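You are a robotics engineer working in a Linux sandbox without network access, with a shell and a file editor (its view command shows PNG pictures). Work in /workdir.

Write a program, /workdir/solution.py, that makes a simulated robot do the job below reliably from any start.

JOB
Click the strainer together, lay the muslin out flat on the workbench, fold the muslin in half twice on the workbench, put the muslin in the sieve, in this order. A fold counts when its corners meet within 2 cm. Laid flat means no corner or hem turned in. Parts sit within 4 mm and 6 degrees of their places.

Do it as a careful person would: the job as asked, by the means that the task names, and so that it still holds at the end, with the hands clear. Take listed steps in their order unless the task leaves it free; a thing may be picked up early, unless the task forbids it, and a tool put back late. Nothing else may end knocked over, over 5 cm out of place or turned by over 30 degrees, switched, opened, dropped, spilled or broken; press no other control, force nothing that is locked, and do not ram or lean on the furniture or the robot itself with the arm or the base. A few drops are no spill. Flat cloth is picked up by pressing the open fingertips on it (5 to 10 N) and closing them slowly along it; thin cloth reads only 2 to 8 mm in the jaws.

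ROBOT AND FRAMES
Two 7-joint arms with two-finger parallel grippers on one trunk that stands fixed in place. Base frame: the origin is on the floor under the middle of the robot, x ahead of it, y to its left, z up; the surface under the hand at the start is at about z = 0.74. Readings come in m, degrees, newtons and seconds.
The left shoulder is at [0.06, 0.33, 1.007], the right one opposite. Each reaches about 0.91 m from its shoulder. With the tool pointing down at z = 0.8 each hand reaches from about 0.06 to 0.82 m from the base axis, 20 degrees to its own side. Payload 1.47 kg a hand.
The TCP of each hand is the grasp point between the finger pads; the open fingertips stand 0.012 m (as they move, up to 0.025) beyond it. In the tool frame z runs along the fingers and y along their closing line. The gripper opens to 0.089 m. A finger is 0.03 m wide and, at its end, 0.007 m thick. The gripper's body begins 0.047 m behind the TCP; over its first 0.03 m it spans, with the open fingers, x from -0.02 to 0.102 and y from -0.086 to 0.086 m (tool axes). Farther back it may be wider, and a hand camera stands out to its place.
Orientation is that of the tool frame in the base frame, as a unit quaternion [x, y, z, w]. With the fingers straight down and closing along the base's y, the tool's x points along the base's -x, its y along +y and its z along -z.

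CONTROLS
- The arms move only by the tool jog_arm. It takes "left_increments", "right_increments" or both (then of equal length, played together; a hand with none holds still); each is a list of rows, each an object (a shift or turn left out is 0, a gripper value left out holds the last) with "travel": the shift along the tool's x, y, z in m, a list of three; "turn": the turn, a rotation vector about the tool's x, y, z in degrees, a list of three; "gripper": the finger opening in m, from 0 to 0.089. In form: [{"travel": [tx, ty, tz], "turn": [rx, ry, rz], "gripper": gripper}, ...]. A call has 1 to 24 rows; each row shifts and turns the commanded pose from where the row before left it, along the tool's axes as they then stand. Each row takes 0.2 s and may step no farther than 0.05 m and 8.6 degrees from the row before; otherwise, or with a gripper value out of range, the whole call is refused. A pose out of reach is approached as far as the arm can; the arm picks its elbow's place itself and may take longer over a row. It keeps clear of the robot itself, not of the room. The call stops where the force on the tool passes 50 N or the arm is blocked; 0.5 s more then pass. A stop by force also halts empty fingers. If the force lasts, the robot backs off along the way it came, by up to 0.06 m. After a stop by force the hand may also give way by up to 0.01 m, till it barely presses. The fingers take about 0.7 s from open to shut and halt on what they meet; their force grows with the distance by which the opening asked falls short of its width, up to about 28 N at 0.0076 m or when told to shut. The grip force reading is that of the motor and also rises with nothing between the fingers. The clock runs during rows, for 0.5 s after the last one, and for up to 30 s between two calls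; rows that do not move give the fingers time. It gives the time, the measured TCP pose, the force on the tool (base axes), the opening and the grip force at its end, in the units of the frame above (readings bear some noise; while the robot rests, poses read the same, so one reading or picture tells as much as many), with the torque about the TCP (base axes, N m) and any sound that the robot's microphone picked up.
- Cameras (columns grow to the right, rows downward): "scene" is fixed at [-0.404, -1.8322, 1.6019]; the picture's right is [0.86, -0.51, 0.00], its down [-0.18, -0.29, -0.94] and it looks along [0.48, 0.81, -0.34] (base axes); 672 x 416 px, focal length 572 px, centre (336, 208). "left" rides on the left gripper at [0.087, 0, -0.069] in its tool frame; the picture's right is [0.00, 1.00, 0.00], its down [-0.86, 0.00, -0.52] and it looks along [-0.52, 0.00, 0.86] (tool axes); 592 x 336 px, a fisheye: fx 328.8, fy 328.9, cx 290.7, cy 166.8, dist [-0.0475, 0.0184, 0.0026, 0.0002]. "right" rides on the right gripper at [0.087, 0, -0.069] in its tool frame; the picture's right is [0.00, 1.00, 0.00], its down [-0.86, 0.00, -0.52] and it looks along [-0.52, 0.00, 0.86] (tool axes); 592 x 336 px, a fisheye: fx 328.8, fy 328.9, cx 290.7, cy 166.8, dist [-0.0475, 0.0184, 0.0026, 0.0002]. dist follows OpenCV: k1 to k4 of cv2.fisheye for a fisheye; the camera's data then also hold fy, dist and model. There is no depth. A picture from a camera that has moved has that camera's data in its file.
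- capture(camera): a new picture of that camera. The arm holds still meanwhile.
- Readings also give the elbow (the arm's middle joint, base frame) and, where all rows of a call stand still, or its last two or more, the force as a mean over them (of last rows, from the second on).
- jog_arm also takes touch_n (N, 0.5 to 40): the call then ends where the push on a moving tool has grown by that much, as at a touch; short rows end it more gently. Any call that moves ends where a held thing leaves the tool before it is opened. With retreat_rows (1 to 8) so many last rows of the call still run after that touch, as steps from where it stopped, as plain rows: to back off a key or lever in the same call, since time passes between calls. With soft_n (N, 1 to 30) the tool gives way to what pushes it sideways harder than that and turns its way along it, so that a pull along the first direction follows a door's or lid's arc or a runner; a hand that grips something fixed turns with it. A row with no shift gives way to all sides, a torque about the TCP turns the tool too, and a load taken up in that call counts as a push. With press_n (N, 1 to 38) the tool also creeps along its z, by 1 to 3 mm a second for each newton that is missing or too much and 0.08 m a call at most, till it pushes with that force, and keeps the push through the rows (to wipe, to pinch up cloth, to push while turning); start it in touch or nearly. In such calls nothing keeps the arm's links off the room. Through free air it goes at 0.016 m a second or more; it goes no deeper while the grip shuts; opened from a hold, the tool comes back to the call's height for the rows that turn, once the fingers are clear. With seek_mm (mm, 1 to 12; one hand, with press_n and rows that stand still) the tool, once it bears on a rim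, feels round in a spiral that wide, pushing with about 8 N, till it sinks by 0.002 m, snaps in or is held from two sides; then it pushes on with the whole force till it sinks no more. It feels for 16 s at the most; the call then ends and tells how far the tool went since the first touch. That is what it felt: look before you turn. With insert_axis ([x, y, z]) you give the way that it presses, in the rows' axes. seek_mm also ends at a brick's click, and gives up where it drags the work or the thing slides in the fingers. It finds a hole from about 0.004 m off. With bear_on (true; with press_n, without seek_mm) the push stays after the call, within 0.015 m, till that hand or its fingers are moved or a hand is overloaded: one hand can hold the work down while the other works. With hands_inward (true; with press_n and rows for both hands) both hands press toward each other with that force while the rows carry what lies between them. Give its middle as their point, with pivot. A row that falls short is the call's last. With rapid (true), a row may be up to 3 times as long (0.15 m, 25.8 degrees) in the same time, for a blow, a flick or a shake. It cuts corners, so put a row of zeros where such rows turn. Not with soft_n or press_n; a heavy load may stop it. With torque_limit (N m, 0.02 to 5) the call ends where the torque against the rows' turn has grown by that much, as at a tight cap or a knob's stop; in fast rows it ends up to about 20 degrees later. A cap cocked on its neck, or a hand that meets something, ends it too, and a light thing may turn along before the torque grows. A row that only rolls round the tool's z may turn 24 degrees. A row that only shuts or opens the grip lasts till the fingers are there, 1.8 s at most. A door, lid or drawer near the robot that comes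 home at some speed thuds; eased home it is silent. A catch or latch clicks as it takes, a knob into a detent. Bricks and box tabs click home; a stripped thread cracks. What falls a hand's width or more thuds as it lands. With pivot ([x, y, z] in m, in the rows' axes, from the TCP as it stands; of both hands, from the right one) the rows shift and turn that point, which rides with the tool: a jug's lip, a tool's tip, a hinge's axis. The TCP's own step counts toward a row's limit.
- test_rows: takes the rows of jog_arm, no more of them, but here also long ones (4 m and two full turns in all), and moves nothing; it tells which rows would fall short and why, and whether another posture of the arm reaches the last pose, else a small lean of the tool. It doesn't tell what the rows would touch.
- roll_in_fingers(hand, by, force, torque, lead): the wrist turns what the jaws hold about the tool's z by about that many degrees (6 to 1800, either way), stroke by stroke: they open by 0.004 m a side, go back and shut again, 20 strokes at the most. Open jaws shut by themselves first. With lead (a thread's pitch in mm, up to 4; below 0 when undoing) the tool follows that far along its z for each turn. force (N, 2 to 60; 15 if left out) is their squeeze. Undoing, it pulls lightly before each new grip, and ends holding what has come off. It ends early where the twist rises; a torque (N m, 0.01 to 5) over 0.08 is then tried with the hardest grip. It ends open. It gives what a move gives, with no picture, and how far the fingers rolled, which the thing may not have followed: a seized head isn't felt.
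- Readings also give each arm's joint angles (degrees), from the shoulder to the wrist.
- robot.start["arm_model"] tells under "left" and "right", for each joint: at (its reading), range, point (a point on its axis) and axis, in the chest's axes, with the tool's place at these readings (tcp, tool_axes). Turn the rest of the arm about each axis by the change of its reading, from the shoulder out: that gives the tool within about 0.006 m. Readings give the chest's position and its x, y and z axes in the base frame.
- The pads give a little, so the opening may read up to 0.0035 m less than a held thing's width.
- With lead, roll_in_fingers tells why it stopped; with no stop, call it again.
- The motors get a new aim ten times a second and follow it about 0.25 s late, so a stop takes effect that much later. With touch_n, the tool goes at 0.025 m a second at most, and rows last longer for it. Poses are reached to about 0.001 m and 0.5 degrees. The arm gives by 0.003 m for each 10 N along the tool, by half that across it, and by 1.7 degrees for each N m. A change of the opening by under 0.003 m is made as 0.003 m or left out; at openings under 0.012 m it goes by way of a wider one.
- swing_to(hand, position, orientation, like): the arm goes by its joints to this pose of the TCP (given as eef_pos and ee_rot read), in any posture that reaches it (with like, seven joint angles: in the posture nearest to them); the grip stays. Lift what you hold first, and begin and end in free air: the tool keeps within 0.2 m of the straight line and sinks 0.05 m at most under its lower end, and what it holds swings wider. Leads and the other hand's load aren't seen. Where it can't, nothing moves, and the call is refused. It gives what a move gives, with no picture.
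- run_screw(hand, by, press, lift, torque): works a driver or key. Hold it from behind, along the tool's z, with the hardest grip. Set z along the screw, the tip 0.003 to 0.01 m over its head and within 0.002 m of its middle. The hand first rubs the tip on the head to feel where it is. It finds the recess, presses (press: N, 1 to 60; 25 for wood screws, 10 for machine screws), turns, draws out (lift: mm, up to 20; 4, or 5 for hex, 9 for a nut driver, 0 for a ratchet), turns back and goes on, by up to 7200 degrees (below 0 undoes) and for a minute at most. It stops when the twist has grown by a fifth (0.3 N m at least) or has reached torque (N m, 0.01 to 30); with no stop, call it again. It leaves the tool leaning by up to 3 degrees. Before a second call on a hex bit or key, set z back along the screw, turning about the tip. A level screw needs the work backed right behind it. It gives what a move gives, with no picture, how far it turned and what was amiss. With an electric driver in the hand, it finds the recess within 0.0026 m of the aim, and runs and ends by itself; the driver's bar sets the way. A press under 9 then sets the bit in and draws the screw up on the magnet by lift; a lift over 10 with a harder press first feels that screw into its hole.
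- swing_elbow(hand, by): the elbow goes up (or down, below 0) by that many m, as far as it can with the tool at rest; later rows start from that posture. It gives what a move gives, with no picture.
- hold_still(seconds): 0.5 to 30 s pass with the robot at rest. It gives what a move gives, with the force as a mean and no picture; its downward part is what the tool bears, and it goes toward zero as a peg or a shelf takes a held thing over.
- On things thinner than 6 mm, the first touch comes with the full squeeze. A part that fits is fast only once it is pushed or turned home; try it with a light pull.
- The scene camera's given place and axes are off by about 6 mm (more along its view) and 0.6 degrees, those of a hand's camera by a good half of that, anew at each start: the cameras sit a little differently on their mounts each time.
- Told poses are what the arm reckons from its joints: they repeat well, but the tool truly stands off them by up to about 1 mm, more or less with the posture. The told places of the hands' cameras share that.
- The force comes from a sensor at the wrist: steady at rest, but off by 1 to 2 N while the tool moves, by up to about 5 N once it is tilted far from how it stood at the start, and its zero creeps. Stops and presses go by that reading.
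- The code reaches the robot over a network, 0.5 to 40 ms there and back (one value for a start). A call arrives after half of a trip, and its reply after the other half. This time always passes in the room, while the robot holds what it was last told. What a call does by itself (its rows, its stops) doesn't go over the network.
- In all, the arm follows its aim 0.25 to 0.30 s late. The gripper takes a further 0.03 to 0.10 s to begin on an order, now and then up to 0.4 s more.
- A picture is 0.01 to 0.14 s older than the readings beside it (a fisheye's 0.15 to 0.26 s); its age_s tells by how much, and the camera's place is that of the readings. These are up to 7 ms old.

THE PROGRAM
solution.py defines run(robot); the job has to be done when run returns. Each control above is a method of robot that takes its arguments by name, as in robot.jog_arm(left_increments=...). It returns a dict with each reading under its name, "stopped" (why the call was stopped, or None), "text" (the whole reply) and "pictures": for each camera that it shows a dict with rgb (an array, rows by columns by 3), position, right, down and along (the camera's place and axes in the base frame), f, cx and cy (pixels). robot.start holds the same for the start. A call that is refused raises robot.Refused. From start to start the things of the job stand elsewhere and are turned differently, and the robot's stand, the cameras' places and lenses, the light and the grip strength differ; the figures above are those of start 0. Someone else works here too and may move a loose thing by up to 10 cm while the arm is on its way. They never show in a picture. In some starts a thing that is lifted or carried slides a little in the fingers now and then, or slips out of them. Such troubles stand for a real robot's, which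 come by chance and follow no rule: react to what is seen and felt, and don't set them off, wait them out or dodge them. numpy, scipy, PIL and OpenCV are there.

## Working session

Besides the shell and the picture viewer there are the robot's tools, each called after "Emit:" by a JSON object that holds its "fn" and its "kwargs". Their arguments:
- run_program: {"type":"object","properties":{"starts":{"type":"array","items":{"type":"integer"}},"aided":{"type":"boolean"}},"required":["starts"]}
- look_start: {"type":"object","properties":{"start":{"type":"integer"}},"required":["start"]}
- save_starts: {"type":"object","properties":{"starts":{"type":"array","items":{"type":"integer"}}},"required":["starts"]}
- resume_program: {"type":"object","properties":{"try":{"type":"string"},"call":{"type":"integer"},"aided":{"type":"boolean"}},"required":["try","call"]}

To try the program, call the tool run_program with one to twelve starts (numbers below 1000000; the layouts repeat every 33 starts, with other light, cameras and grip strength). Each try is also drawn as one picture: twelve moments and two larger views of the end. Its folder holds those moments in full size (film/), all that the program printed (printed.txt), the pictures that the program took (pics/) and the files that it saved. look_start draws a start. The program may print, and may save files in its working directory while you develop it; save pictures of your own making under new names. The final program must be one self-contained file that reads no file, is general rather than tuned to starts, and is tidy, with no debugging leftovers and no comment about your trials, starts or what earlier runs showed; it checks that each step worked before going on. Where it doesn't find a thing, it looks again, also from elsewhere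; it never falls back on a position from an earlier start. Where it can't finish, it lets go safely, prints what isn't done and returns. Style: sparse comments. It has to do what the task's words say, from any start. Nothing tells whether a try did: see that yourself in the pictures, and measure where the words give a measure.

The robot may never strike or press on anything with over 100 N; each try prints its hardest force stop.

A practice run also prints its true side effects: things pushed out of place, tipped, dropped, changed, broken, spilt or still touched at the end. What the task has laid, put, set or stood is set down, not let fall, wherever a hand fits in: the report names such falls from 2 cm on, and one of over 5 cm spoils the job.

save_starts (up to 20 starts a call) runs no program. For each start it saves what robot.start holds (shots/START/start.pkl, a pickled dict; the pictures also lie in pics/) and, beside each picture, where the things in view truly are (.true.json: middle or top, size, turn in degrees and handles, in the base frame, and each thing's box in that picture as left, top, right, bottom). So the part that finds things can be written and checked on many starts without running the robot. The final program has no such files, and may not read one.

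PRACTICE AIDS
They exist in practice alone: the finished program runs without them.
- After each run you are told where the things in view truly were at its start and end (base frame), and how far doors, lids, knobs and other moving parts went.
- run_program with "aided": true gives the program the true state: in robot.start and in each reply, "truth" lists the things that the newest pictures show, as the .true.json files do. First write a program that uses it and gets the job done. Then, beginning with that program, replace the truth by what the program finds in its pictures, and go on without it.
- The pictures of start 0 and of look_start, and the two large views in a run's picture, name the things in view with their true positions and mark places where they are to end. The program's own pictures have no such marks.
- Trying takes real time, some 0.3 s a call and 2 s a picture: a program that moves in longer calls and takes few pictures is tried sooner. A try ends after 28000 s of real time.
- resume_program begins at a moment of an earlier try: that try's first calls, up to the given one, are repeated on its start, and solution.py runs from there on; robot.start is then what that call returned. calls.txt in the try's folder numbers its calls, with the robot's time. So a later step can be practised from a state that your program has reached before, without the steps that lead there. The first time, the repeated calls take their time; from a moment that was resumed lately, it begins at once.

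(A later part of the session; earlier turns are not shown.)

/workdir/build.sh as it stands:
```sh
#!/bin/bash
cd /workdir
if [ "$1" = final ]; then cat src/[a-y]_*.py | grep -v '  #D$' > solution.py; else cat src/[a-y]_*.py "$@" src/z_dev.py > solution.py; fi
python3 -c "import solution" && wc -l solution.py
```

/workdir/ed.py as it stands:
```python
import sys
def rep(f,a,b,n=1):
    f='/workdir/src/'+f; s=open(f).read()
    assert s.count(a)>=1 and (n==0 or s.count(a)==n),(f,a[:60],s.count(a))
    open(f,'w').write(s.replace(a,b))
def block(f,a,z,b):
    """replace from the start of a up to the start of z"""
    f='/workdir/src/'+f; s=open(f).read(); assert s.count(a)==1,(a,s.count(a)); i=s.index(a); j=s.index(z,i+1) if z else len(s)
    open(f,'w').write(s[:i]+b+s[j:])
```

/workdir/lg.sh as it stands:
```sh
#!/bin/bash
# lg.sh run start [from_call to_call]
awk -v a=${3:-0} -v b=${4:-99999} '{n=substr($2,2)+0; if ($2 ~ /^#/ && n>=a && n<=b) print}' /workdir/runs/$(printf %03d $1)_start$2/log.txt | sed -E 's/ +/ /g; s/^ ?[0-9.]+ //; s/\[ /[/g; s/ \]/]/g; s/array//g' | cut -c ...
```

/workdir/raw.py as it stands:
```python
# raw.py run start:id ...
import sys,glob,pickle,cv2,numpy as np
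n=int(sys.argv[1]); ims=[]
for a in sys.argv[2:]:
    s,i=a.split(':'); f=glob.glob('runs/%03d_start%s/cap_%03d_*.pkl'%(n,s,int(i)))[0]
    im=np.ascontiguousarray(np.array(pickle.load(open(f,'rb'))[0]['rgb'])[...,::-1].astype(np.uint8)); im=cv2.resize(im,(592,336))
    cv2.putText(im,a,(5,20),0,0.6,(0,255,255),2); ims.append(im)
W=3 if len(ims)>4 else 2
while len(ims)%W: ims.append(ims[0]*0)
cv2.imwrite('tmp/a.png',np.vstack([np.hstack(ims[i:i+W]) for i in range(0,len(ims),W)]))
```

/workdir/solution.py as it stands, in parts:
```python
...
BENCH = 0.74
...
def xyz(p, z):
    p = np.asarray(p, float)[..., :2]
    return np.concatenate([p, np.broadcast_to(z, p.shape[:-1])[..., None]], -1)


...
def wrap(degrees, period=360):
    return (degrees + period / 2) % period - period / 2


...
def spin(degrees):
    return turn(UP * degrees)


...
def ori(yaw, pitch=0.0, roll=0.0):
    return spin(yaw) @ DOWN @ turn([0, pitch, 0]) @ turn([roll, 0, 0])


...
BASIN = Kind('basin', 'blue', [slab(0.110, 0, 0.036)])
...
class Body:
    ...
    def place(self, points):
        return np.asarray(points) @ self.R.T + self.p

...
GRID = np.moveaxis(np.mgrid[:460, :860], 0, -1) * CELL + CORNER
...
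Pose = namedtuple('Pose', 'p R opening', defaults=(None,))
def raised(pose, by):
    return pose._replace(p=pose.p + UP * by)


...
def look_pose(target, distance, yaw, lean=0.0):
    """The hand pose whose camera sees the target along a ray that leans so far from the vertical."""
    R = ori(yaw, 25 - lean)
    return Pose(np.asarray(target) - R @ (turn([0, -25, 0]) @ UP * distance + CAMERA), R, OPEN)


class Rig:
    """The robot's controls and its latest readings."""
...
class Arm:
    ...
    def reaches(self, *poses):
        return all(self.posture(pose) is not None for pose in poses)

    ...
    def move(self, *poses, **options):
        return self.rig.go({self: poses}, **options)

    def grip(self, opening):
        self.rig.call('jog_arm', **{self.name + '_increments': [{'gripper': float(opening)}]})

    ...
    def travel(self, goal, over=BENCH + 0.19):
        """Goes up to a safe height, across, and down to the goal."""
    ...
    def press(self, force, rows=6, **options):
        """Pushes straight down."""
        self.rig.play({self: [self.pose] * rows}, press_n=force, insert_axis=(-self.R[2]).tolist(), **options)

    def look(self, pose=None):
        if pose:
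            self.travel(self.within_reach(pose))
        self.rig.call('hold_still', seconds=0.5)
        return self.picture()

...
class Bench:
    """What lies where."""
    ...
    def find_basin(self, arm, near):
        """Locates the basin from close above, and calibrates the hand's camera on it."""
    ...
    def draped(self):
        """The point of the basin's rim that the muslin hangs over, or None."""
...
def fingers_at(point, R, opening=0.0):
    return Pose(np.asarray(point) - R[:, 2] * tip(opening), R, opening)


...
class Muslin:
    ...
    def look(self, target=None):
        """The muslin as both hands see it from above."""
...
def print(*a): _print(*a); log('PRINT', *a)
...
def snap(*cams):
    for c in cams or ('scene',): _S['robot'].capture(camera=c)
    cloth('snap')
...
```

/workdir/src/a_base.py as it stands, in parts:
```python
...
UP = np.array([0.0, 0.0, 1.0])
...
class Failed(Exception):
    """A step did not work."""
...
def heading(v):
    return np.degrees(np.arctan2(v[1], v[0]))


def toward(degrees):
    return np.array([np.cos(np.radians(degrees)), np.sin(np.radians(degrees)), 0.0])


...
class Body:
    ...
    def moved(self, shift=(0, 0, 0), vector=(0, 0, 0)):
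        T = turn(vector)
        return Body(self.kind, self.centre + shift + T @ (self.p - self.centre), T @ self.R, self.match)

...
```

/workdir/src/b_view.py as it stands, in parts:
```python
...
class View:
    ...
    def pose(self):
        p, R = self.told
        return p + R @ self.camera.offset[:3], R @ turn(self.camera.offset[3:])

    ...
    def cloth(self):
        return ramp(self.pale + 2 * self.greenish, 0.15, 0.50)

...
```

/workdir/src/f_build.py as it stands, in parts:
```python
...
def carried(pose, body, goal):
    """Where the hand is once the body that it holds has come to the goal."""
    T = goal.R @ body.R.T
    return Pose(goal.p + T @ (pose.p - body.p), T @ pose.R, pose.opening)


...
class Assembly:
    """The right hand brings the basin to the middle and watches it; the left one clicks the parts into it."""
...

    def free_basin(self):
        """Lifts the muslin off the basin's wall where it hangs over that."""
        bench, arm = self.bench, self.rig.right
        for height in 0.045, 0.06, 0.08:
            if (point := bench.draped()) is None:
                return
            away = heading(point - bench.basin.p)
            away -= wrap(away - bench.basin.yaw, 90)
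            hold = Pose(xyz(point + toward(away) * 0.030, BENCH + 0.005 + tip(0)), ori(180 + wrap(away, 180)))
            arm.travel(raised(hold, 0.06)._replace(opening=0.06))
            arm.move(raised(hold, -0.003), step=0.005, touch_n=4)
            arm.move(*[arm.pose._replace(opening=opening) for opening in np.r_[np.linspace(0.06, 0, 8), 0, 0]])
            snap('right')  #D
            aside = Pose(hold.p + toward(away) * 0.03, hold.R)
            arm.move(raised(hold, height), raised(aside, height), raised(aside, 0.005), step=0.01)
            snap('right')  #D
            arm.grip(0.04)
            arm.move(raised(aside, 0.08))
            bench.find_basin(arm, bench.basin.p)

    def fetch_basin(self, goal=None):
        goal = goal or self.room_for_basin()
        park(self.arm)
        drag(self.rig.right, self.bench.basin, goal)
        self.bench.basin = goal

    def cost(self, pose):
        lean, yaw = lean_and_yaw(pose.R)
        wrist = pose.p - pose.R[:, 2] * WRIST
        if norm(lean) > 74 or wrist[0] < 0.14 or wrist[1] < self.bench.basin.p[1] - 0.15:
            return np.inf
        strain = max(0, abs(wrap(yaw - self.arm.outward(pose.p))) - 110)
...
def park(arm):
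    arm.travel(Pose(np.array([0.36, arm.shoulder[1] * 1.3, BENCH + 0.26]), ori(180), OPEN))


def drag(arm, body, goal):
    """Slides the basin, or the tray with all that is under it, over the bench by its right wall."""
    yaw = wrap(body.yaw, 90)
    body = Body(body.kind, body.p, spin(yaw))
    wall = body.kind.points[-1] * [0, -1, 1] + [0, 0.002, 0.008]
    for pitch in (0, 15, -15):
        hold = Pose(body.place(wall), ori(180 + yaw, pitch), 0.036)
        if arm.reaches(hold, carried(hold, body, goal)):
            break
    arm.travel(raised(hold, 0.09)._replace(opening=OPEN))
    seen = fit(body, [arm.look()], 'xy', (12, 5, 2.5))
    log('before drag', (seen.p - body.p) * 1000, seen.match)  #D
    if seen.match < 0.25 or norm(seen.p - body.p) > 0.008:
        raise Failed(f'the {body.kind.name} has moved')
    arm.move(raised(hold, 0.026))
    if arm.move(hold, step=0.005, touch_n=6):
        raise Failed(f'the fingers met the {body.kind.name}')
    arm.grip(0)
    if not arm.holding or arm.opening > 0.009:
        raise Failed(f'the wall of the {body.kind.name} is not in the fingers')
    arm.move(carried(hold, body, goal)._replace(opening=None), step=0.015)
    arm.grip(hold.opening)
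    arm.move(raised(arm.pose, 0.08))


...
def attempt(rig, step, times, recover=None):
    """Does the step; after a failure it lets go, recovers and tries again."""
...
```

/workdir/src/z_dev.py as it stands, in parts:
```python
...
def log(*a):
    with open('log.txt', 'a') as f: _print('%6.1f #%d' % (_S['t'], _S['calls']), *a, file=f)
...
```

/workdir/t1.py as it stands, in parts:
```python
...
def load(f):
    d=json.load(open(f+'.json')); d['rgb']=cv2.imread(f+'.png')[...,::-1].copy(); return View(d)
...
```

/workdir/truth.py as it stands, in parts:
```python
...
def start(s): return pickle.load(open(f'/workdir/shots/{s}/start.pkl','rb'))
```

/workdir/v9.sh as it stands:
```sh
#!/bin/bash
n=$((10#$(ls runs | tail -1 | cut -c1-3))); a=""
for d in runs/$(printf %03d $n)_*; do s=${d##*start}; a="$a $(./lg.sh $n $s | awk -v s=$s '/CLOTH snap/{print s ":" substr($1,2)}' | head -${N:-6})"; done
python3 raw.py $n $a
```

Emit:
{"fn": "run_program", "kwargs": {"starts": [168,184,3,19], "aided": true}}

```text
start 168: the program ran to its end; ended at 132 s after 90 calls; force stops 0; side effects: none; picture: runs/080_start168/film.png
truly, at the start (base frame, m): catch basin middle [0.479, -0.273, 0.758], turned -87.0 degrees; mesh tray middle [0.651, 0.402, 0.773], turned 78.0 degrees; drain plug middle [0.355, 0.357, 0.757], turned -61.0 degrees; stand leg middle [0.456, 0.464, 0.79], turned 0.0 degrees; stand leg middle [0.359, 0.22, 0.781], turned 165.0 degrees; stand leg middle [0.51, 0.236, 0.79], turned 153.0 degrees; stand leg middle [0.356, 0.44, 0.751], turned -93.0 degrees; muslin middle [0.71, -0.287, 0.761], its own corners [[0.803, -0.225, 0.741], [0.767, -0.337, 0.741], [0.716, -0.436, 0.758], [0.587, -0.213, 0.766]], 34% lying open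; workbench top [0.73, 0.3, 0.74], turned -90.0 degrees; sieve top [0.651, 0.402, 0.767], turned 78.0 degrees; strainer board middle [0.576, 0.352, 0.751], turned -94.0 degrees
truly, at the end (base frame, m): catch basin middle [0.464, 0.001, 0.758], turned -90.0 degrees; mesh tray middle [0.651, 0.402, 0.773], turned 78.0 degrees; drain plug middle [0.355, 0.357, 0.757], turned -61.0 degrees; stand leg middle [0.456, 0.464, 0.79], turned 0.0 degrees; stand leg middle [0.359, 0.22, 0.781], turned 165.0 degrees; stand leg middle [0.51, 0.236, 0.79], turned 153.0 degrees; stand leg middle [0.356, 0.44, 0.751], turned -93.0 degrees; muslin middle [0.683, -0.232, 0.754], its own corners [[0.804, -0.225, 0.741], [0.795, -0.325, 0.741], [0.548, -0.386, 0.741], [0.591, -0.071, 0.78]], 55% lying open; workbench top [0.73, 0.3, 0.74], turned -90.0 degrees; sieve top [0.651, 0.402, 0.767], turned 78.0 degrees; strainer board middle [0.576, 0.352, 0.751], turned -94.0 degrees
0.03412000000000009 0.0
0.033528571428571574 0.0
[ 0.6011 -0.2944  0.776 ] [[ 0.803 -0.225  0.741]
 [ 0.767 -0.337  0.741]
 [ 0.718 -0.439  0.747]
 [ 0.607 -0.209  0.776]]

start 184: the program ran to its end; ended at 95 s after 65 calls; force stops 0; side effects: none; picture: runs/080_start184/film.png
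truly, at the start (base frame, m): catch basin middle [0.48, -0.321, 0.758], turned -89.0 degrees; mesh tray middle [0.645, 0.272, 0.773], turned -98.0 degrees; drain plug middle [0.361, 0.417, 0.757], turned -50.0 degrees; stand leg middle [0.444, 0.417, 0.79], turned -126.0 degrees; stand leg middle [0.453, 0.331, 0.79], turned 116.0 degrees; stand leg middle [0.442, 0.167, 0.781], turned -161.0 degrees; stand leg middle [0.4, 0.255, 0.79], turned -88.0 degrees; muslin middle [0.711, -0.337, 0.761], its own corners [[0.803, -0.274, 0.741], [0.767, -0.387, 0.741], [0.716, -0.485, 0.761], [0.59, -0.268, 0.756]], 33% lying open; workbench top [0.73, 0.25, 0.74], turned -90.0 degrees; sieve top [0.645, 0.272, 0.767], turned -98.0 degrees; strainer board middle [0.562, 0.322, 0.751], turned -93.0 degrees
truly, at the end (base frame, m): catch basin middle [0.465, 0.0, 0.758], turned -90.0 degrees; mesh tray middle [0.645, 0.272, 0.773], turned -98.0 degrees; drain plug middle [0.361, 0.417, 0.757], turned -50.0 degrees; stand leg middle [0.444, 0.417, 0.79], turned -126.0 degrees; stand leg middle [0.453, 0.331, 0.79], turned 116.0 degrees; stand leg middle [0.442, 0.167, 0.781], turned -161.0 degrees; stand leg middle [0.4, 0.255, 0.79], turned -88.0 degrees; muslin middle [0.676, -0.265, 0.756], its own corners [[0.808, -0.276, 0.741], [0.774, -0.383, 0.741], [0.51, -0.38, 0.741], [0.601, -0.078, 0.748]], 53% lying open; workbench top [0.73, 0.25, 0.74], turned -90.0 degrees; sieve top [0.645, 0.272, 0.767], turned -98.0 degrees; strainer board middle [0.562, 0.322, 0.751], turned -93.0 degrees; strainer leaflet middle [0.899, -0.042, 0.873], turned -90.0 degrees
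-0.007407284768211892 0.0016
None [[ 0.803 -0.274  0.741]
 [ 0.767 -0.387  0.741]
 [ 0.719 -0.487  0.754]
 [ 0.621 -0.287  0.771]]

start 3: the program ran to its end; ended at 133 s after 90 calls; force stops 0; side effects: none; picture: runs/080_start3/film.png
truly, at the start (base frame, m): catch basin middle [0.479, -0.273, 0.758], turned -87.0 degrees; mesh tray middle [0.652, 0.402, 0.773], turned 78.0 degrees; drain plug middle [0.355, 0.357, 0.757], turned -61.0 degrees; stand leg middle [0.457, 0.464, 0.79], turned 0.0 degrees; stand leg middle [0.359, 0.22, 0.781], turned 165.0 degrees; stand leg middle [0.51, 0.236, 0.79], turned 153.0 degrees; stand leg middle [0.357, 0.439, 0.751], turned -93.0 degrees; muslin middle [0.71, -0.287, 0.761], its own corners [[0.803, -0.225, 0.741], [0.767, -0.337, 0.741], [0.716, -0.437, 0.758], [0.587, -0.214, 0.766]], 34% lying open; workbench top [0.73, 0.3, 0.74], turned -90.0 degrees; sieve top [0.652, 0.402, 0.767], turned 78.0 degrees; strainer board middle [0.576, 0.352, 0.751], turned -94.0 degrees
truly, at the end (base frame, m): catch basin middle [0.467, -0.001, 0.758], turned -90.0 degrees; mesh tray middle [0.652, 0.402, 0.773], turned 78.0 degrees; drain plug middle [0.355, 0.357, 0.757], turned -61.0 degrees; stand leg middle [0.457, 0.464, 0.79], turned 0.0 degrees; stand leg middle [0.359, 0.22, 0.781], turned 165.0 degrees; stand leg middle [0.51, 0.236, 0.79], turned 153.0 degrees; stand leg middle [0.357, 0.439, 0.751], turned -93.0 degrees; muslin middle [0.685, -0.236, 0.755], its own corners [[0.803, -0.228, 0.741], [0.79, -0.329, 0.741], [0.552, -0.39, 0.741], [0.592, -0.072, 0.775]], 54% lying open; workbench top [0.73, 0.3, 0.74], turned -90.0 degrees; sieve top [0.652, 0.402, 0.767], turned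 78.0 degrees; strainer board middle [0.576, 0.352, 0.751], turned -94.0 degrees
0.03298888888888899 0.0
0.027283783783783894 0.0
[ 0.6009 -0.2944  0.776 ] [[ 0.803 -0.225  0.741]
 [ 0.767 -0.337  0.741]
 [ 0.718 -0.44   0.747]
 [ 0.606 -0.209  0.777]]

start 19: the program ran to its end; ended at 96 s after 65 calls; force stops 0; side effects: none; picture: runs/080_start19/film.png
truly, at the start (base frame, m): catch basin middle [0.48, -0.321, 0.758], turned -89.0 degrees; mesh tray middle [0.645, 0.272, 0.773], turned -98.0 degrees; drain plug middle [0.361, 0.417, 0.757], turned -50.0 degrees; stand leg middle [0.444, 0.417, 0.79], turned -126.0 degrees; stand leg middle [0.453, 0.331, 0.79], turned 116.0 degrees; stand leg middle [0.442, 0.167, 0.781], turned -161.0 degrees; stand leg middle [0.4, 0.255, 0.79], turned -88.0 degrees; muslin middle [0.711, -0.337, 0.761], its own corners [[0.803, -0.274, 0.741], [0.767, -0.387, 0.741], [0.716, -0.485, 0.761], [0.59, -0.268, 0.756]], 33% lying open; workbench top [0.73, 0.25, 0.74], turned -90.0 degrees; sieve top [0.645, 0.272, 0.767], turned -98.0 degrees; strainer board middle [0.562, 0.322, 0.751], turned -93.0 degrees
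truly, at the end (base frame, m): catch basin middle [0.463, 0.0, 0.758], turned -90.0 degrees; mesh tray middle [0.645, 0.272, 0.773], turned -98.0 degrees; drain plug middle [0.361, 0.417, 0.757], turned -50.0 degrees; stand leg middle [0.444, 0.417, 0.79], turned -126.0 degrees; stand leg middle [0.453, 0.331, 0.79], turned 116.0 degrees; stand leg middle [0.442, 0.167, 0.781], turned -161.0 degrees; stand leg middle [0.4, 0.255, 0.79], turned -88.0 degrees; muslin middle [0.674, -0.265, 0.756], its own corners [[0.808, -0.277, 0.741], [0.771, -0.386, 0.741], [0.51, -0.381, 0.741], [0.602, -0.079, 0.751]], 52% lying open; workbench top [0.73, 0.25, 0.74], turned -90.0 degrees; sieve top [0.645, 0.272, 0.767], turned -98.0 degrees; strainer board middle [0.562, 0.322, 0.751], turned -93.0 degrees; strainer leaflet middle [0.899, -0.042, 0.873], turned -90.0 degrees
-0.007315242494226244 0.0021
None [[ 0.803 -0.274  0.741]
 [ 0.767 -0.387  0.741]
 [ 0.717 -0.487  0.759]
 [ 0.619 -0.301  0.77 ]]
```

```bash
cd /workdir && a=""; for s in 184 19 168 3; do a="$a $(./lg.sh 80 $s | awk -v s=$s '/CLOTH snap/{print s ":" substr($1,2)}' | tail -4 | head -3)"; done; python3 raw.py 80 $a; ./lg.sh 80 184 | grep -E 'CLOTH' | cut -c1-100
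```

```text
#20 CLOTH snap [[803, -274, 741], [767, -387, 741], [719, -487, 754], [612, -284, 774]] top 0.816 op
#27 CLOTH snap [[803, -274, 741], [767, -387, 741], [719, -487, 754], [621, -287, 771]] top 0.802 op
#39 CLOTH end [[803, -274, 741], [767, -387, 741], [719, -487, 754], [621, -287, 771]] top 0.802 ope
#52 CLOTH snap [[804, -273, 741], [767, -387, 741], [719, -487, 754], [569, -282, 769]] top 0.802 op
#65 CLOTH snap [[808, -276, 741], [774, -383, 741], [510, -380, 741], [601, -78, 748]] top 0.8 open 
```

View /workdir/tmp/a.png

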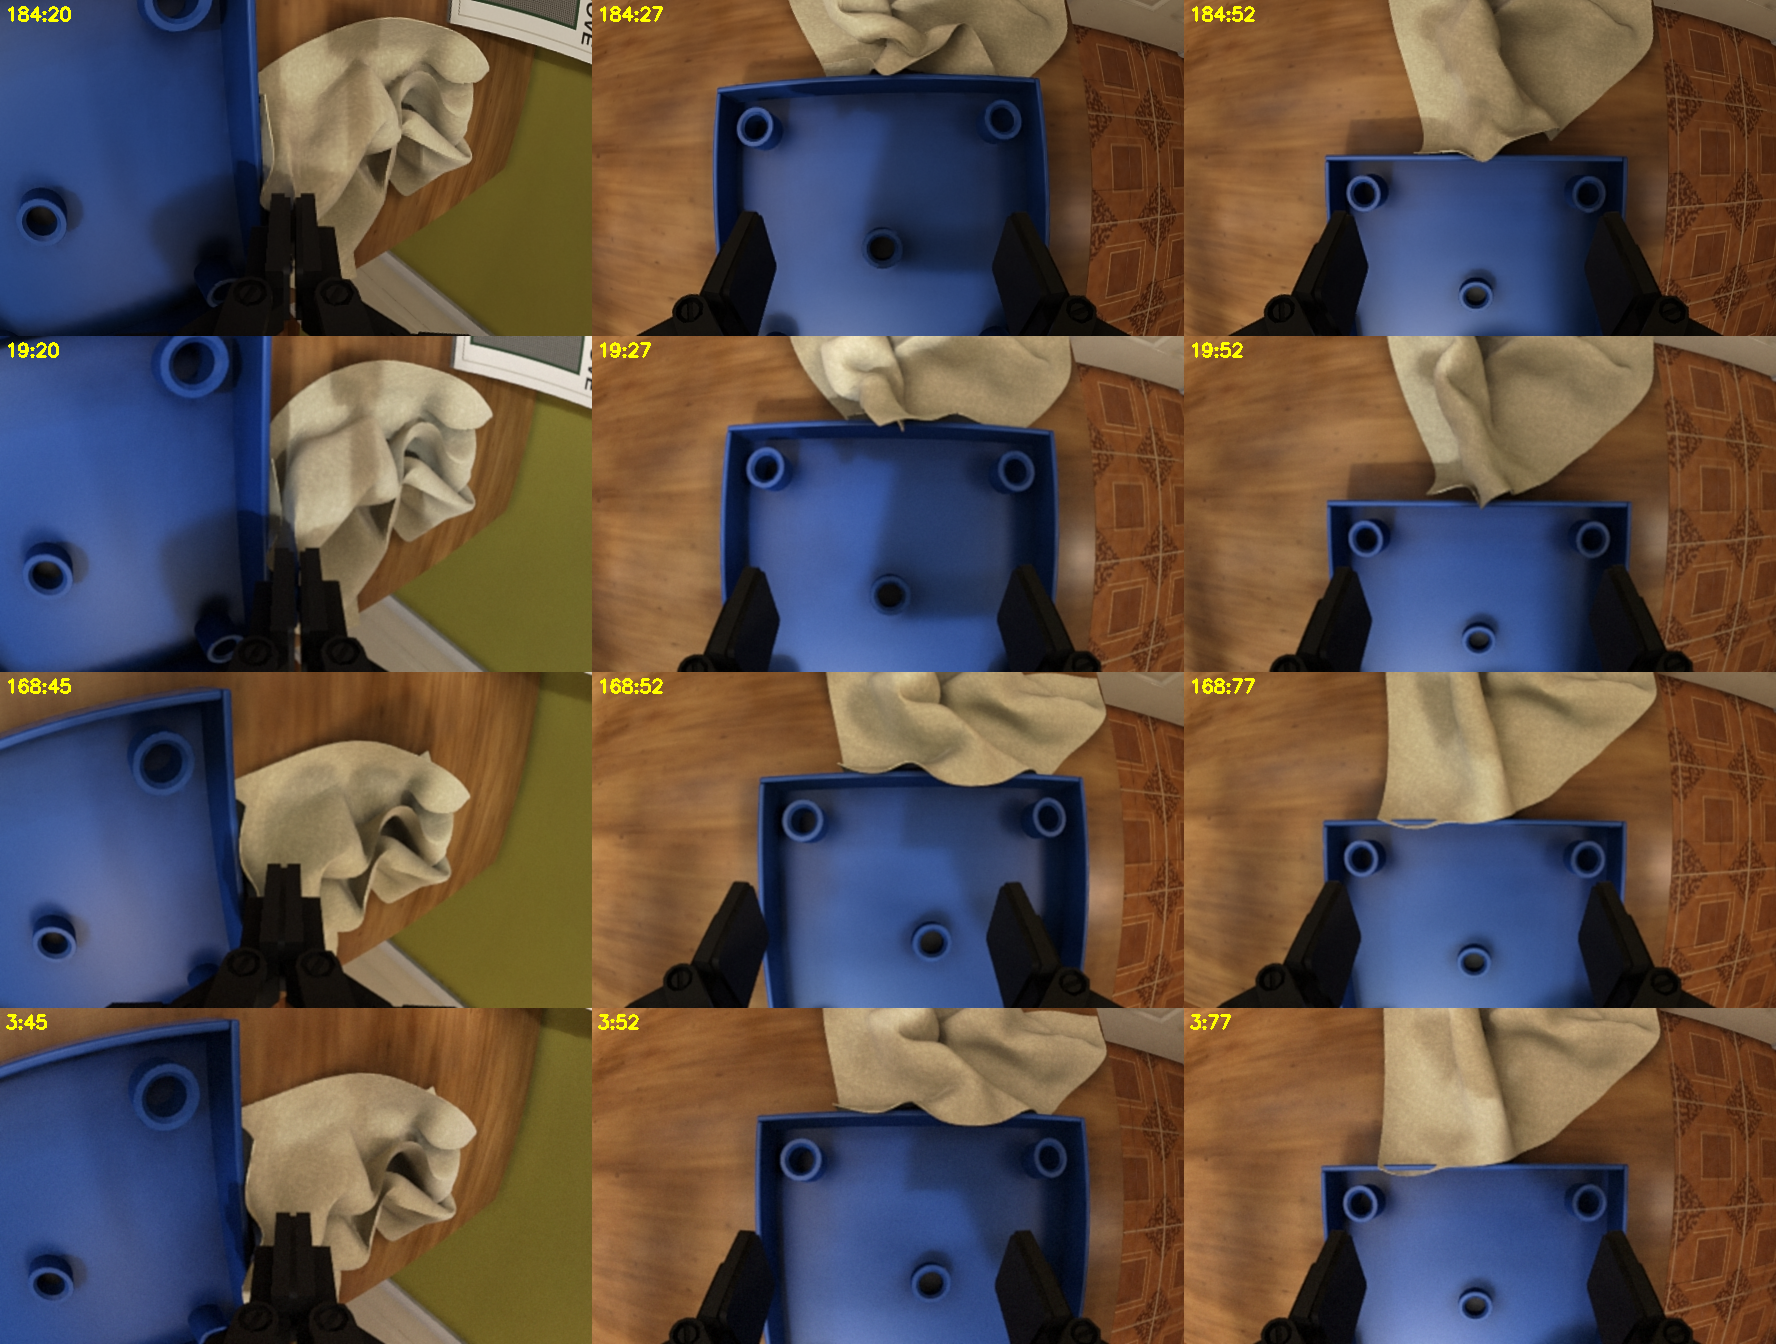

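```bash
cd /workdir && python3 - <<'E'
from ed import *
rep('src/f_build.py','''    """Slides the basin, or the tray with all that is under it, over the bench by its right wall."""
    yaw = wrap(body.yaw, 90)
    body = Body(body.kind, body.p, spin(yaw))
    wall = body.kind.points[-1] * [0, -1, 1] + [0, 0.002, 0.008]
''','''    """Slides the basin, or the tray with all that is under it, over the bench by the wall on the arm's side."""
    yaw = wrap(body.yaw, 90)
    body = Body(body.kind, body.p, spin(yaw))
    wall = (body.kind.points[-1] + [0, -0.002, 0.008]) * [0, np.sign(arm.shoulder[1]), 1]
''')
E
cat > x9.py <<'E'
def run(robot):
    rig = Rig(robot); bench = Bench(rig); arm = rig.right
    for a in rig.right, rig.left: attempt(rig, a.unwind, 2)
    bench.find_basin(arm, np.array([0.46, -0.27]))
    bench.heap = GRID[..., 0] > bench.basin.p[0] + 0.13
    point = bench.draped()
    pin = fingers_at(xyz(point + [0.04, 0, 0], BENCH), ori(180, -12), 0.04)
    print(arm.reaches(pin, raised(pin, 0.07)))
    arm.travel(raised(pin, 0.07))
    arm.move(raised(pin, -0.004), step=0.005, touch_n=4); snap('right')
    arm.press(15, bear_on=True)
    back = Body(BASIN, bench.basin.p - [0.055, 0, 0], np.eye(3))
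    left = rig.left
    yaw = wrap(bench.basin.yaw, 90); body = Body(BASIN, bench.basin.p, spin(yaw))
    hold = Pose(body.place([-0.03, 0.108, 0.044]), ori(yaw, 0), 0.036)
    print(left.reaches(hold, raised(hold, 0.05)))
    left.travel(raised(hold, 0.05)); left.move(hold, step=0.005, touch_n=6); left.grip(0); snap('scene', 'right')
    goal = carried(hold, body, back)
    for t in np.linspace(0, 1, 8)[1:]:
        left.move(Pose(hold.p + (goal.p - hold.p) * t, hold.R), step=0.005); print(left.force, arm.force)
    snap('right')
    left.grip(0.036); left.move(raised(left.pose, 0.06)); park(left)
    arm.move(raised(arm.pose, 0.08))
    arm.look(look_pose(back.p + [0.13, 0, 0], 0.25, 180, -5)); snap('right')
    bench.find_basin(arm, back.p)
    drag(arm, bench.basin, Body(BASIN, (0.465, 0, BENCH), np.eye(3))); arm.look(look_pose((0.68, -0.27, BENCH), 0.36, 180, -10)); snap('right')
E
./build.sh x9.py; python3 - <<'E'
import solution as S, numpy as np, pickle, glob
class R: pass
r=R(); r.start=pickle.load(open(sorted(glob.glob('shots/*/start.pkl'))[0],'rb')); rig=S.Rig(r)
for y in (-0.165,-0.213,-0.26):
  for yaw in (0,180):
    print(y,yaw,[(p,rig.left.reaches(S.Pose(np.array([0.45,y,0.784]),S.ori(yaw,p)),S.Pose(np.array([0.45,y,0.874]),S.ori(yaw,p)))) for p in (0,15,-15)])
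print([(p,rig.right.reaches(S.raised(S.fingers_at((0.63,-0.25,0.74),S.ori(180,p),0.04),0.07))) for p in (0,-12,-20)])
E
```

```text
1953 solution.py
-0.165 0 [(0, True), (15, True), (-15, True)]
-0.165 180 [(0, True), (15, True), (-15, True)]
-0.213 0 [(0, True), (15, True), (-15, True)]
-0.213 180 [(0, True), (15, True), (-15, True)]
-0.26 0 [(0, True), (15, False), (-15, True)]
-0.26 180 [(0, True), (15, True), (-15, False)]
[(0, True), (-12, True), (-20, True)]Traceback (most recent call last):
  File "<stdin>", line 2, in <module>
  File "/workdir/ed.py", line 3, in rep
    f='/workdir/src/'+f; s=open(f).read()
                           ~~~~^^^
FileNotFoundError: [Errno 2] No such file or directory: '/workdir/src/src/f_build.py'
```

Emit:
{"fn": "run_program", "kwargs": {"starts": [168,184], "aided": true}}

```text
start 168: the program ran to its end; ended at 98 s after 67 calls; force stops 0; side effects: none; picture: runs/081_start168/film.png
truly, at the start (base frame, m): catch basin middle [0.479, -0.273, 0.758], turned -87.0 degrees; mesh tray middle [0.651, 0.402, 0.773], turned 78.0 degrees; drain plug middle [0.355, 0.357, 0.757], turned -61.0 degrees; stand leg middle [0.456, 0.464, 0.79], turned 0.0 degrees; stand leg middle [0.359, 0.22, 0.781], turned 165.0 degrees; stand leg middle [0.51, 0.236, 0.79], turned 153.0 degrees; stand leg middle [0.356, 0.44, 0.751], turned -93.0 degrees; muslin middle [0.71, -0.287, 0.761], its own corners [[0.803, -0.225, 0.741], [0.767, -0.337, 0.741], [0.716, -0.436, 0.758], [0.587, -0.213, 0.766]], 34% lying open; workbench top [0.73, 0.3, 0.74], turned -90.0 degrees; sieve top [0.651, 0.402, 0.767], turned 78.0 degrees; strainer board middle [0.576, 0.352, 0.751], turned -94.0 degrees
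truly, at the end (base frame, m): catch basin middle [0.466, 0.0, 0.758], turned -90.0 degrees; mesh tray middle [0.651, 0.402, 0.773], turned 78.0 degrees; drain plug middle [0.355, 0.357, 0.757], turned -61.0 degrees; stand leg middle [0.456, 0.464, 0.79], turned 0.0 degrees; stand leg middle [0.359, 0.22, 0.781], turned 165.0 degrees; stand leg middle [0.51, 0.236, 0.79], turned 153.0 degrees; stand leg middle [0.356, 0.44, 0.751], turned -93.0 degrees; muslin middle [0.708, -0.288, 0.758], its own corners [[0.804, -0.223, 0.741], [0.767, -0.337, 0.741], [0.716, -0.437, 0.757], [0.563, -0.215, 0.742]], 34% lying open; workbench top [0.73, 0.3, 0.74], turned -90.0 degrees; sieve top [0.651, 0.402, 0.767], turned 78.0 degrees; strainer board middle [0.576, 0.352, 0.751], turned -94.0 degrees
True
True
[2.4 0.4 0. ] [-2.9 -0.8 15.8]
[-0.5  0.4 -0.4] [-2.2 -0.7 13.9]
[-0.4 -0.3 -0.3] [-2.1 -0.5 13.4]
[-0.1  0.6 -0.2] [-2.  -0.7 13.6]
[0.3 0.4 0. ] [-2.5 -0.8 14.1]
[ 0.5  0.  -0.3] [-2.1 -0.7 14. ]
[ 0.1  0.1 -0.1] [-2.6 -0.8 14.2]

start 184: the program ran to its end; ended at 62 s after 37 calls; force stops 0; side effects: none; picture: runs/081_start184/film.png
truly, at the start (base frame, m): catch basin middle [0.48, -0.321, 0.758], turned -89.0 degrees; mesh tray middle [0.645, 0.272, 0.773], turned -98.0 degrees; drain plug middle [0.361, 0.417, 0.757], turned -50.0 degrees; stand leg middle [0.444, 0.417, 0.79], turned -126.0 degrees; stand leg middle [0.453, 0.331, 0.79], turned 116.0 degrees; stand leg middle [0.442, 0.167, 0.781], turned -161.0 degrees; stand leg middle [0.4, 0.255, 0.79], turned -88.0 degrees; muslin middle [0.711, -0.337, 0.761], its own corners [[0.803, -0.274, 0.741], [0.767, -0.387, 0.741], [0.716, -0.485, 0.761], [0.59, -0.268,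 0.756]], 33% lying open; workbench top [0.73, 0.25, 0.74], turned -90.0 degrees; sieve top [0.645, 0.272, 0.767], turned -98.0 degrees; strainer board middle [0.562, 0.322, 0.751], turned -93.0 degrees
truly, at the end (base frame, m): catch basin middle [0.445, -0.319, 0.758], turned -87.0 degrees; mesh tray middle [0.645, 0.272, 0.773], turned -98.0 degrees; drain plug middle [0.361, 0.417, 0.757], turned -50.0 degrees; stand leg middle [0.444, 0.417, 0.79], turned -126.0 degrees; stand leg middle [0.453, 0.331, 0.79], turned 116.0 degrees; stand leg middle [0.442, 0.167, 0.781], turned -161.0 degrees; stand leg middle [0.4, 0.255, 0.79], turned -88.0 degrees; muslin middle [0.698, -0.342, 0.76], its own corners [[0.802, -0.274, 0.741], [0.767, -0.387, 0.741], [0.678, -0.491, 0.767], [0.567, -0.275, 0.741]], 30% lying open; workbench top [0.73, 0.25, 0.74], turned -90.0 degrees; sieve top [0.645, 0.272, 0.767], turned -98.0 degrees; strainer board middle [0.562, 0.322, 0.751], turned -93.0 degrees; strainer leaflet middle [0.899, -0.042, 0.873], turned -90.0 degrees
True
True
[ 2.6  0.2 -0.2] [-2.4 -0.2 15.4]
[4.1 0.1 0.1] [-2.5 -0.9 14.8]
[ 5.  -0.5  0.1] [-2.7 -1.3 14.9]
[5.2 0.  0.2] [-3.3 -1.6 15.4]
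[3.9 0.2 0. ] [-2.7 -2.2 14.2]
[ 6.1 -1.4  0.2] [-3.9 -1.2 13.9]
[ 8.9 -1.3  0.1] [-7.4  0.8 13.7]
EXC Failed('stopped in row 2 (right hand): the held thing left the tool; the commanded pose is now the measured one')
```

```bash
cd /workdir && ./v9.sh; ./lg.sh 81 184 | tail -22 | cut -c1-170
```

```text
#25 PRINT [2.6 0.2 -0.2] [-2.4 -0.2 15.4]
#26 . l [0.4348 -0.213 0.7839] [40 52 24 74 -22 58 -112] F [4.1, 0.1, 0.1] g 0.004 25.1 
#26 PRINT [4.1 0.1 0.1] [-2.5 -0.9 14.8]
#27 . l [0.427 -0.2134 0.7841] [40 51 24 76 -22 57 -111] F [5.0, -0.5, 0.1] g 0.004 25.1 
#27 PRINT [5. -0.5 0.1] [-2.7 -1.3 14.9]
#28 . l [0.4181 -0.213 0.7838] [40 50 24 77 -22 57 -111] F [5.2, 0.0, 0.2] g 0.004 24.7 
#28 PRINT [5.2 0. 0.2] [-3.3 -1.6 15.4]
#29 . l [0.4105 -0.2141 0.7842] [40 50 24 78 -22 57 -110] F [3.9, 0.2, 0.0] g 0.004 24.7 
#29 PRINT [3.9 0.2 0.] [-2.7 -2.2 14.2]
#30 . l [0.4049 -0.2127 0.784] [40 48 24 81 -22 55 -109] F [6.1, -1.4, 0.2] g 0.004 25.2 
#30 PRINT [6.1 -1.4 0.2] [-3.9 -1.2 13.9]
#31 . l [0.3989 -0.2127 0.7844] [40 48 24 82 -22 55 -108] F [8.9, -1.3, 0.1] g 0.0043 25.0 
#31 PRINT [8.9 -1.3 0.1] [-7.4 0.8 13.7]
#32 CLOTH snap [[802, -274, 741], [767, -387, 741], [681, -491, 767], [568, -269, 741]] top 0.802 open 0.32 sides [118 137 250 234]
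#33 . l [0.3998 -0.212 0.7834] [40 49 25 81 -22 56 -110] F [0.2, -0.1, 0.2] g 0.036 0.0 
#34 . l [0.3918 -0.2143 0.845] [40 43 27 80 -20 62 -110] F [0.3, -0.3, 0.5] g 0.036 0.0 
#35 . l [0.3654 0.3762 0.9926] [-9 -33 0 142 0 70 -24] F [-0.1, -0.1, 0.3] g 0.0888 0.1 
#36 . l [0.3637 0.4295 0.9987] [-15 -31 -3 140 -1 71 -17] F [0.1, -0.2, 0.1] g 0.0888 0.1 
#37 . r [0.6259 -0.3253 0.8291] [-4 36 6 88 -4 68 3] F [-0.4, 0.0, 0.1] g 0.0396 0.1 
#37 !! ['stopped in row 2 (right hand): the held thing left the tool; the commanded pose is now the measured one']
#37 Traceback (most recent call last):
#37 END wall 104 cpu 1
```

View /workdir/tmp/a.png

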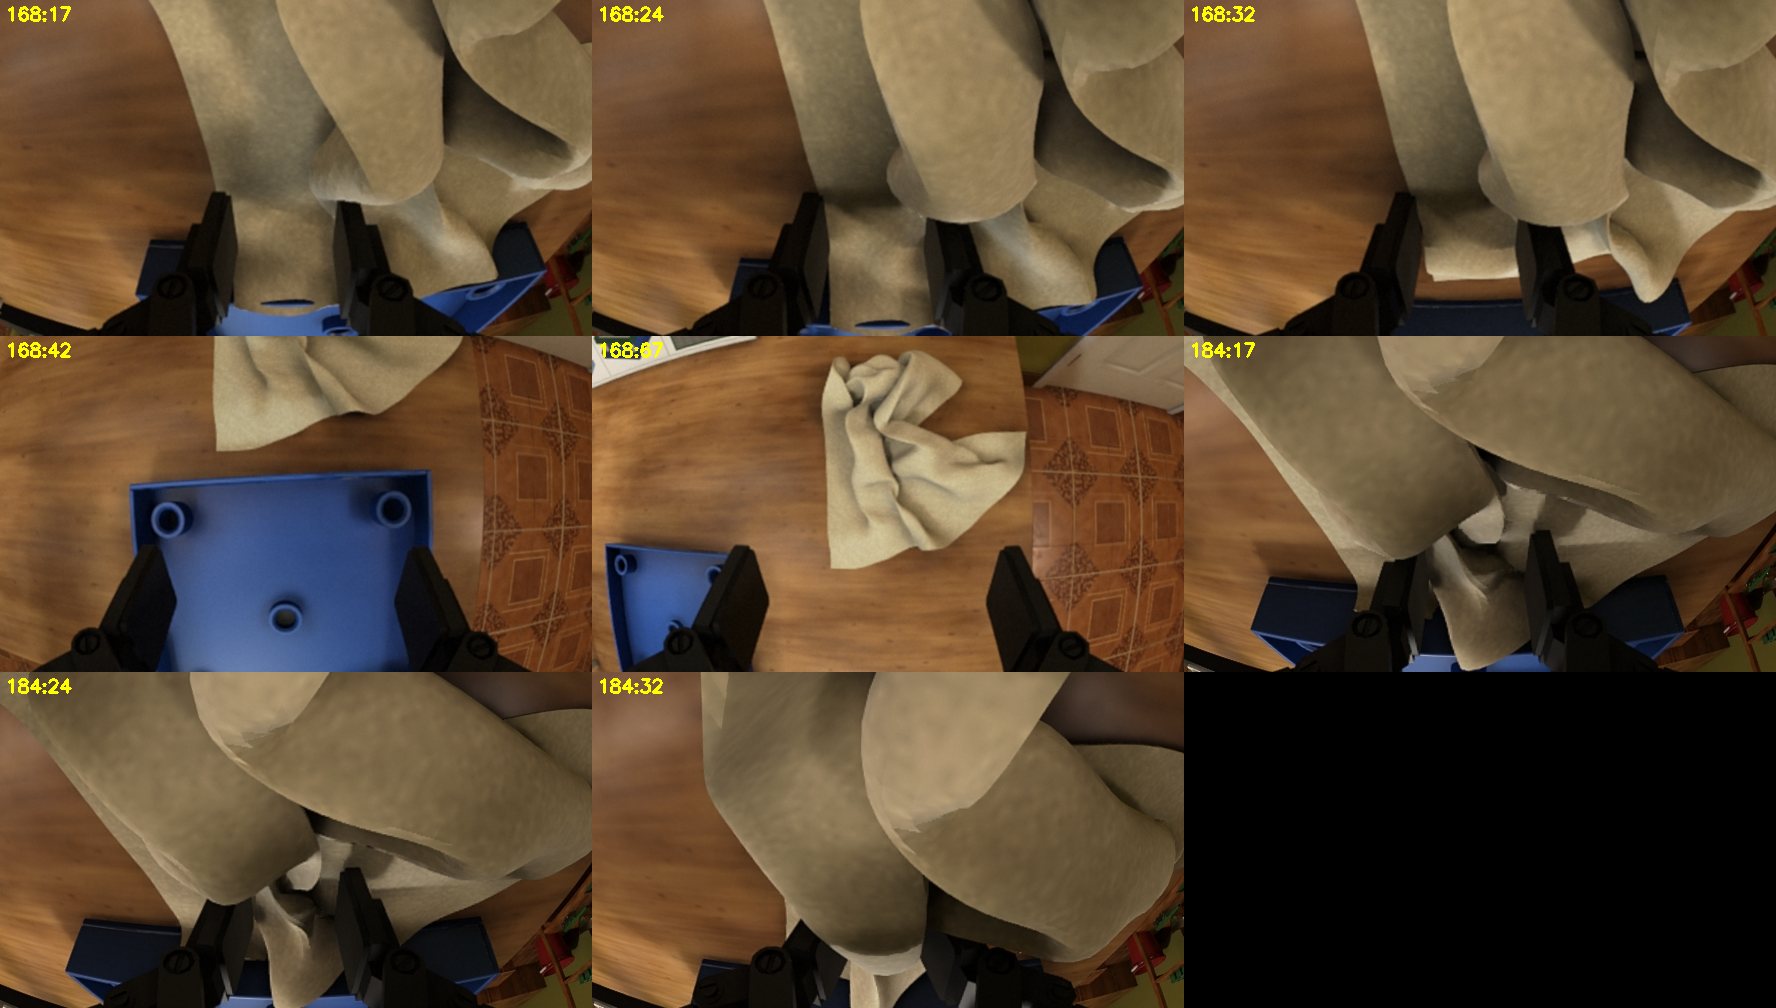

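```bash
cd /workdir && cat ed.py && python3 - <<'E'
from ed import *
rep('f_build.py','''    """Slides the basin, or the tray with all that is under it, over the bench by its right wall."""
    yaw = wrap(body.yaw, 90)
    body = Body(body.kind, body.p, spin(yaw))
    wall = body.kind.points[-1] * [0, -1, 1] + [0, 0.002, 0.008]
    for pitch in (0, 15, -15):
        hold = Pose(body.place(wall), ori(180 + yaw, pitch), 0.036)
''','''    """Slides the basin, or the tray with all that is under it, over the bench by the wall on the arm's side."""
    yaw, side = wrap(body.yaw, 90), np.sign(arm.shoulder[1])
    body = Body(body.kind, body.p, spin(yaw))
    wall = (body.kind.points[-1] + [0, -0.002, 0.008]) * [0, side, 1]
    for pitch in (0, 15, -15):
        hold = Pose(body.place(wall), ori(yaw + 90 - 90 * side, pitch), 0.036)
''')
s=open('src/f_build.py').read()
a=s.index('    def free_basin(self):'); z=s.index('    def fetch_basin(')
s=s[:a]+'''    def free_basin(self):
        """Draws the basin out from under the muslin where that hangs over its wall; the right hand holds the cloth."""
        bench, arm = self.bench, self.rig.right
        if (point := bench.draped()) is None:
            return
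        away = heading(point - bench.basin.p)
        away -= wrap(away - bench.basin.yaw, 90)
        hold = fingers_at(xyz(point + toward(away) * 0.032, BENCH + 0.012), ori(180 + wrap(away, 180), -12))
        arm.travel(raised(hold, 0.06)._replace(opening=0.07))
        arm.move(hold._replace(opening=None), step=0.005, touch_n=4)
        arm.move(*[arm.pose._replace(opening=opening) for opening in np.r_[np.linspace(0.07, 0, 8), 0, 0]])
        log('free', arm.opening), snap('right')  #D
        if arm.holding:
            arm.move(raised(hold, 0.04), step=0.01)
        else:
            arm.move(raised(hold, -0.016), step=0.004, touch_n=4)
            arm.press(15, bear_on=True)
        snap('right')  #D
        back = bench.basin.moved(-0.05 * toward(away), -UP * (bench.basin.yaw - wrap(bench.basin.yaw, 90)))
        drag(self.arm, bench.basin, back)
        snap('right')  #D
        park(self.arm)
        arm.move(hold, step=0.01)
        arm.grip(0.04)
        arm.move(raised(arm.pose, 0.08))
        arm.look(look_pose(point, 0.25, 180, -5)), snap('right')  #D
        bench.find_basin(arm, back.p)
        if bench.draped() is not None:
            raise Failed('the muslin still hangs on the basin')

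'''+s[z:]
open('src/f_build.py','w').write(s)
E
cat > x9.py <<'E'
def run(robot):
    rig = Rig(robot); bench = Bench(rig); arm = rig.right
    for a in rig.right, rig.left: attempt(rig, a.unwind, 2)
    bench.find_basin(arm, np.array([0.46, -0.27]))
    bench.heap = GRID[..., 0] > bench.basin.p[0] + 0.10
    Assembly(rig, bench).free_basin()
    drag(arm, bench.basin, Body(BASIN, (0.465, 0, BENCH), np.eye(3))); arm.look(look_pose((0.68, -0.27, BENCH), 0.36, 180, -10)); snap('right')
E
./build.sh x9.py
```

```text
import sys
def rep(f,a,b,n=1):
    f='/workdir/src/'+f; s=open(f).read()
    assert s.count(a)>=1 and (n==0 or s.count(a)==n),(f,a[:60],s.count(a))
    open(f,'w').write(s.replace(a,b))
def block(f,a,z,b):
    """replace from the start of a up to the start of z"""
    f='/workdir/src/'+f; s=open(f).read(); assert s.count(a)==1,(a,s.count(a)); i=s.index(a); j=s.index(z,i+1) if z else len(s)
    open(f,'w').write(s[:i]+b+s[j:])
1944 solution.py
```

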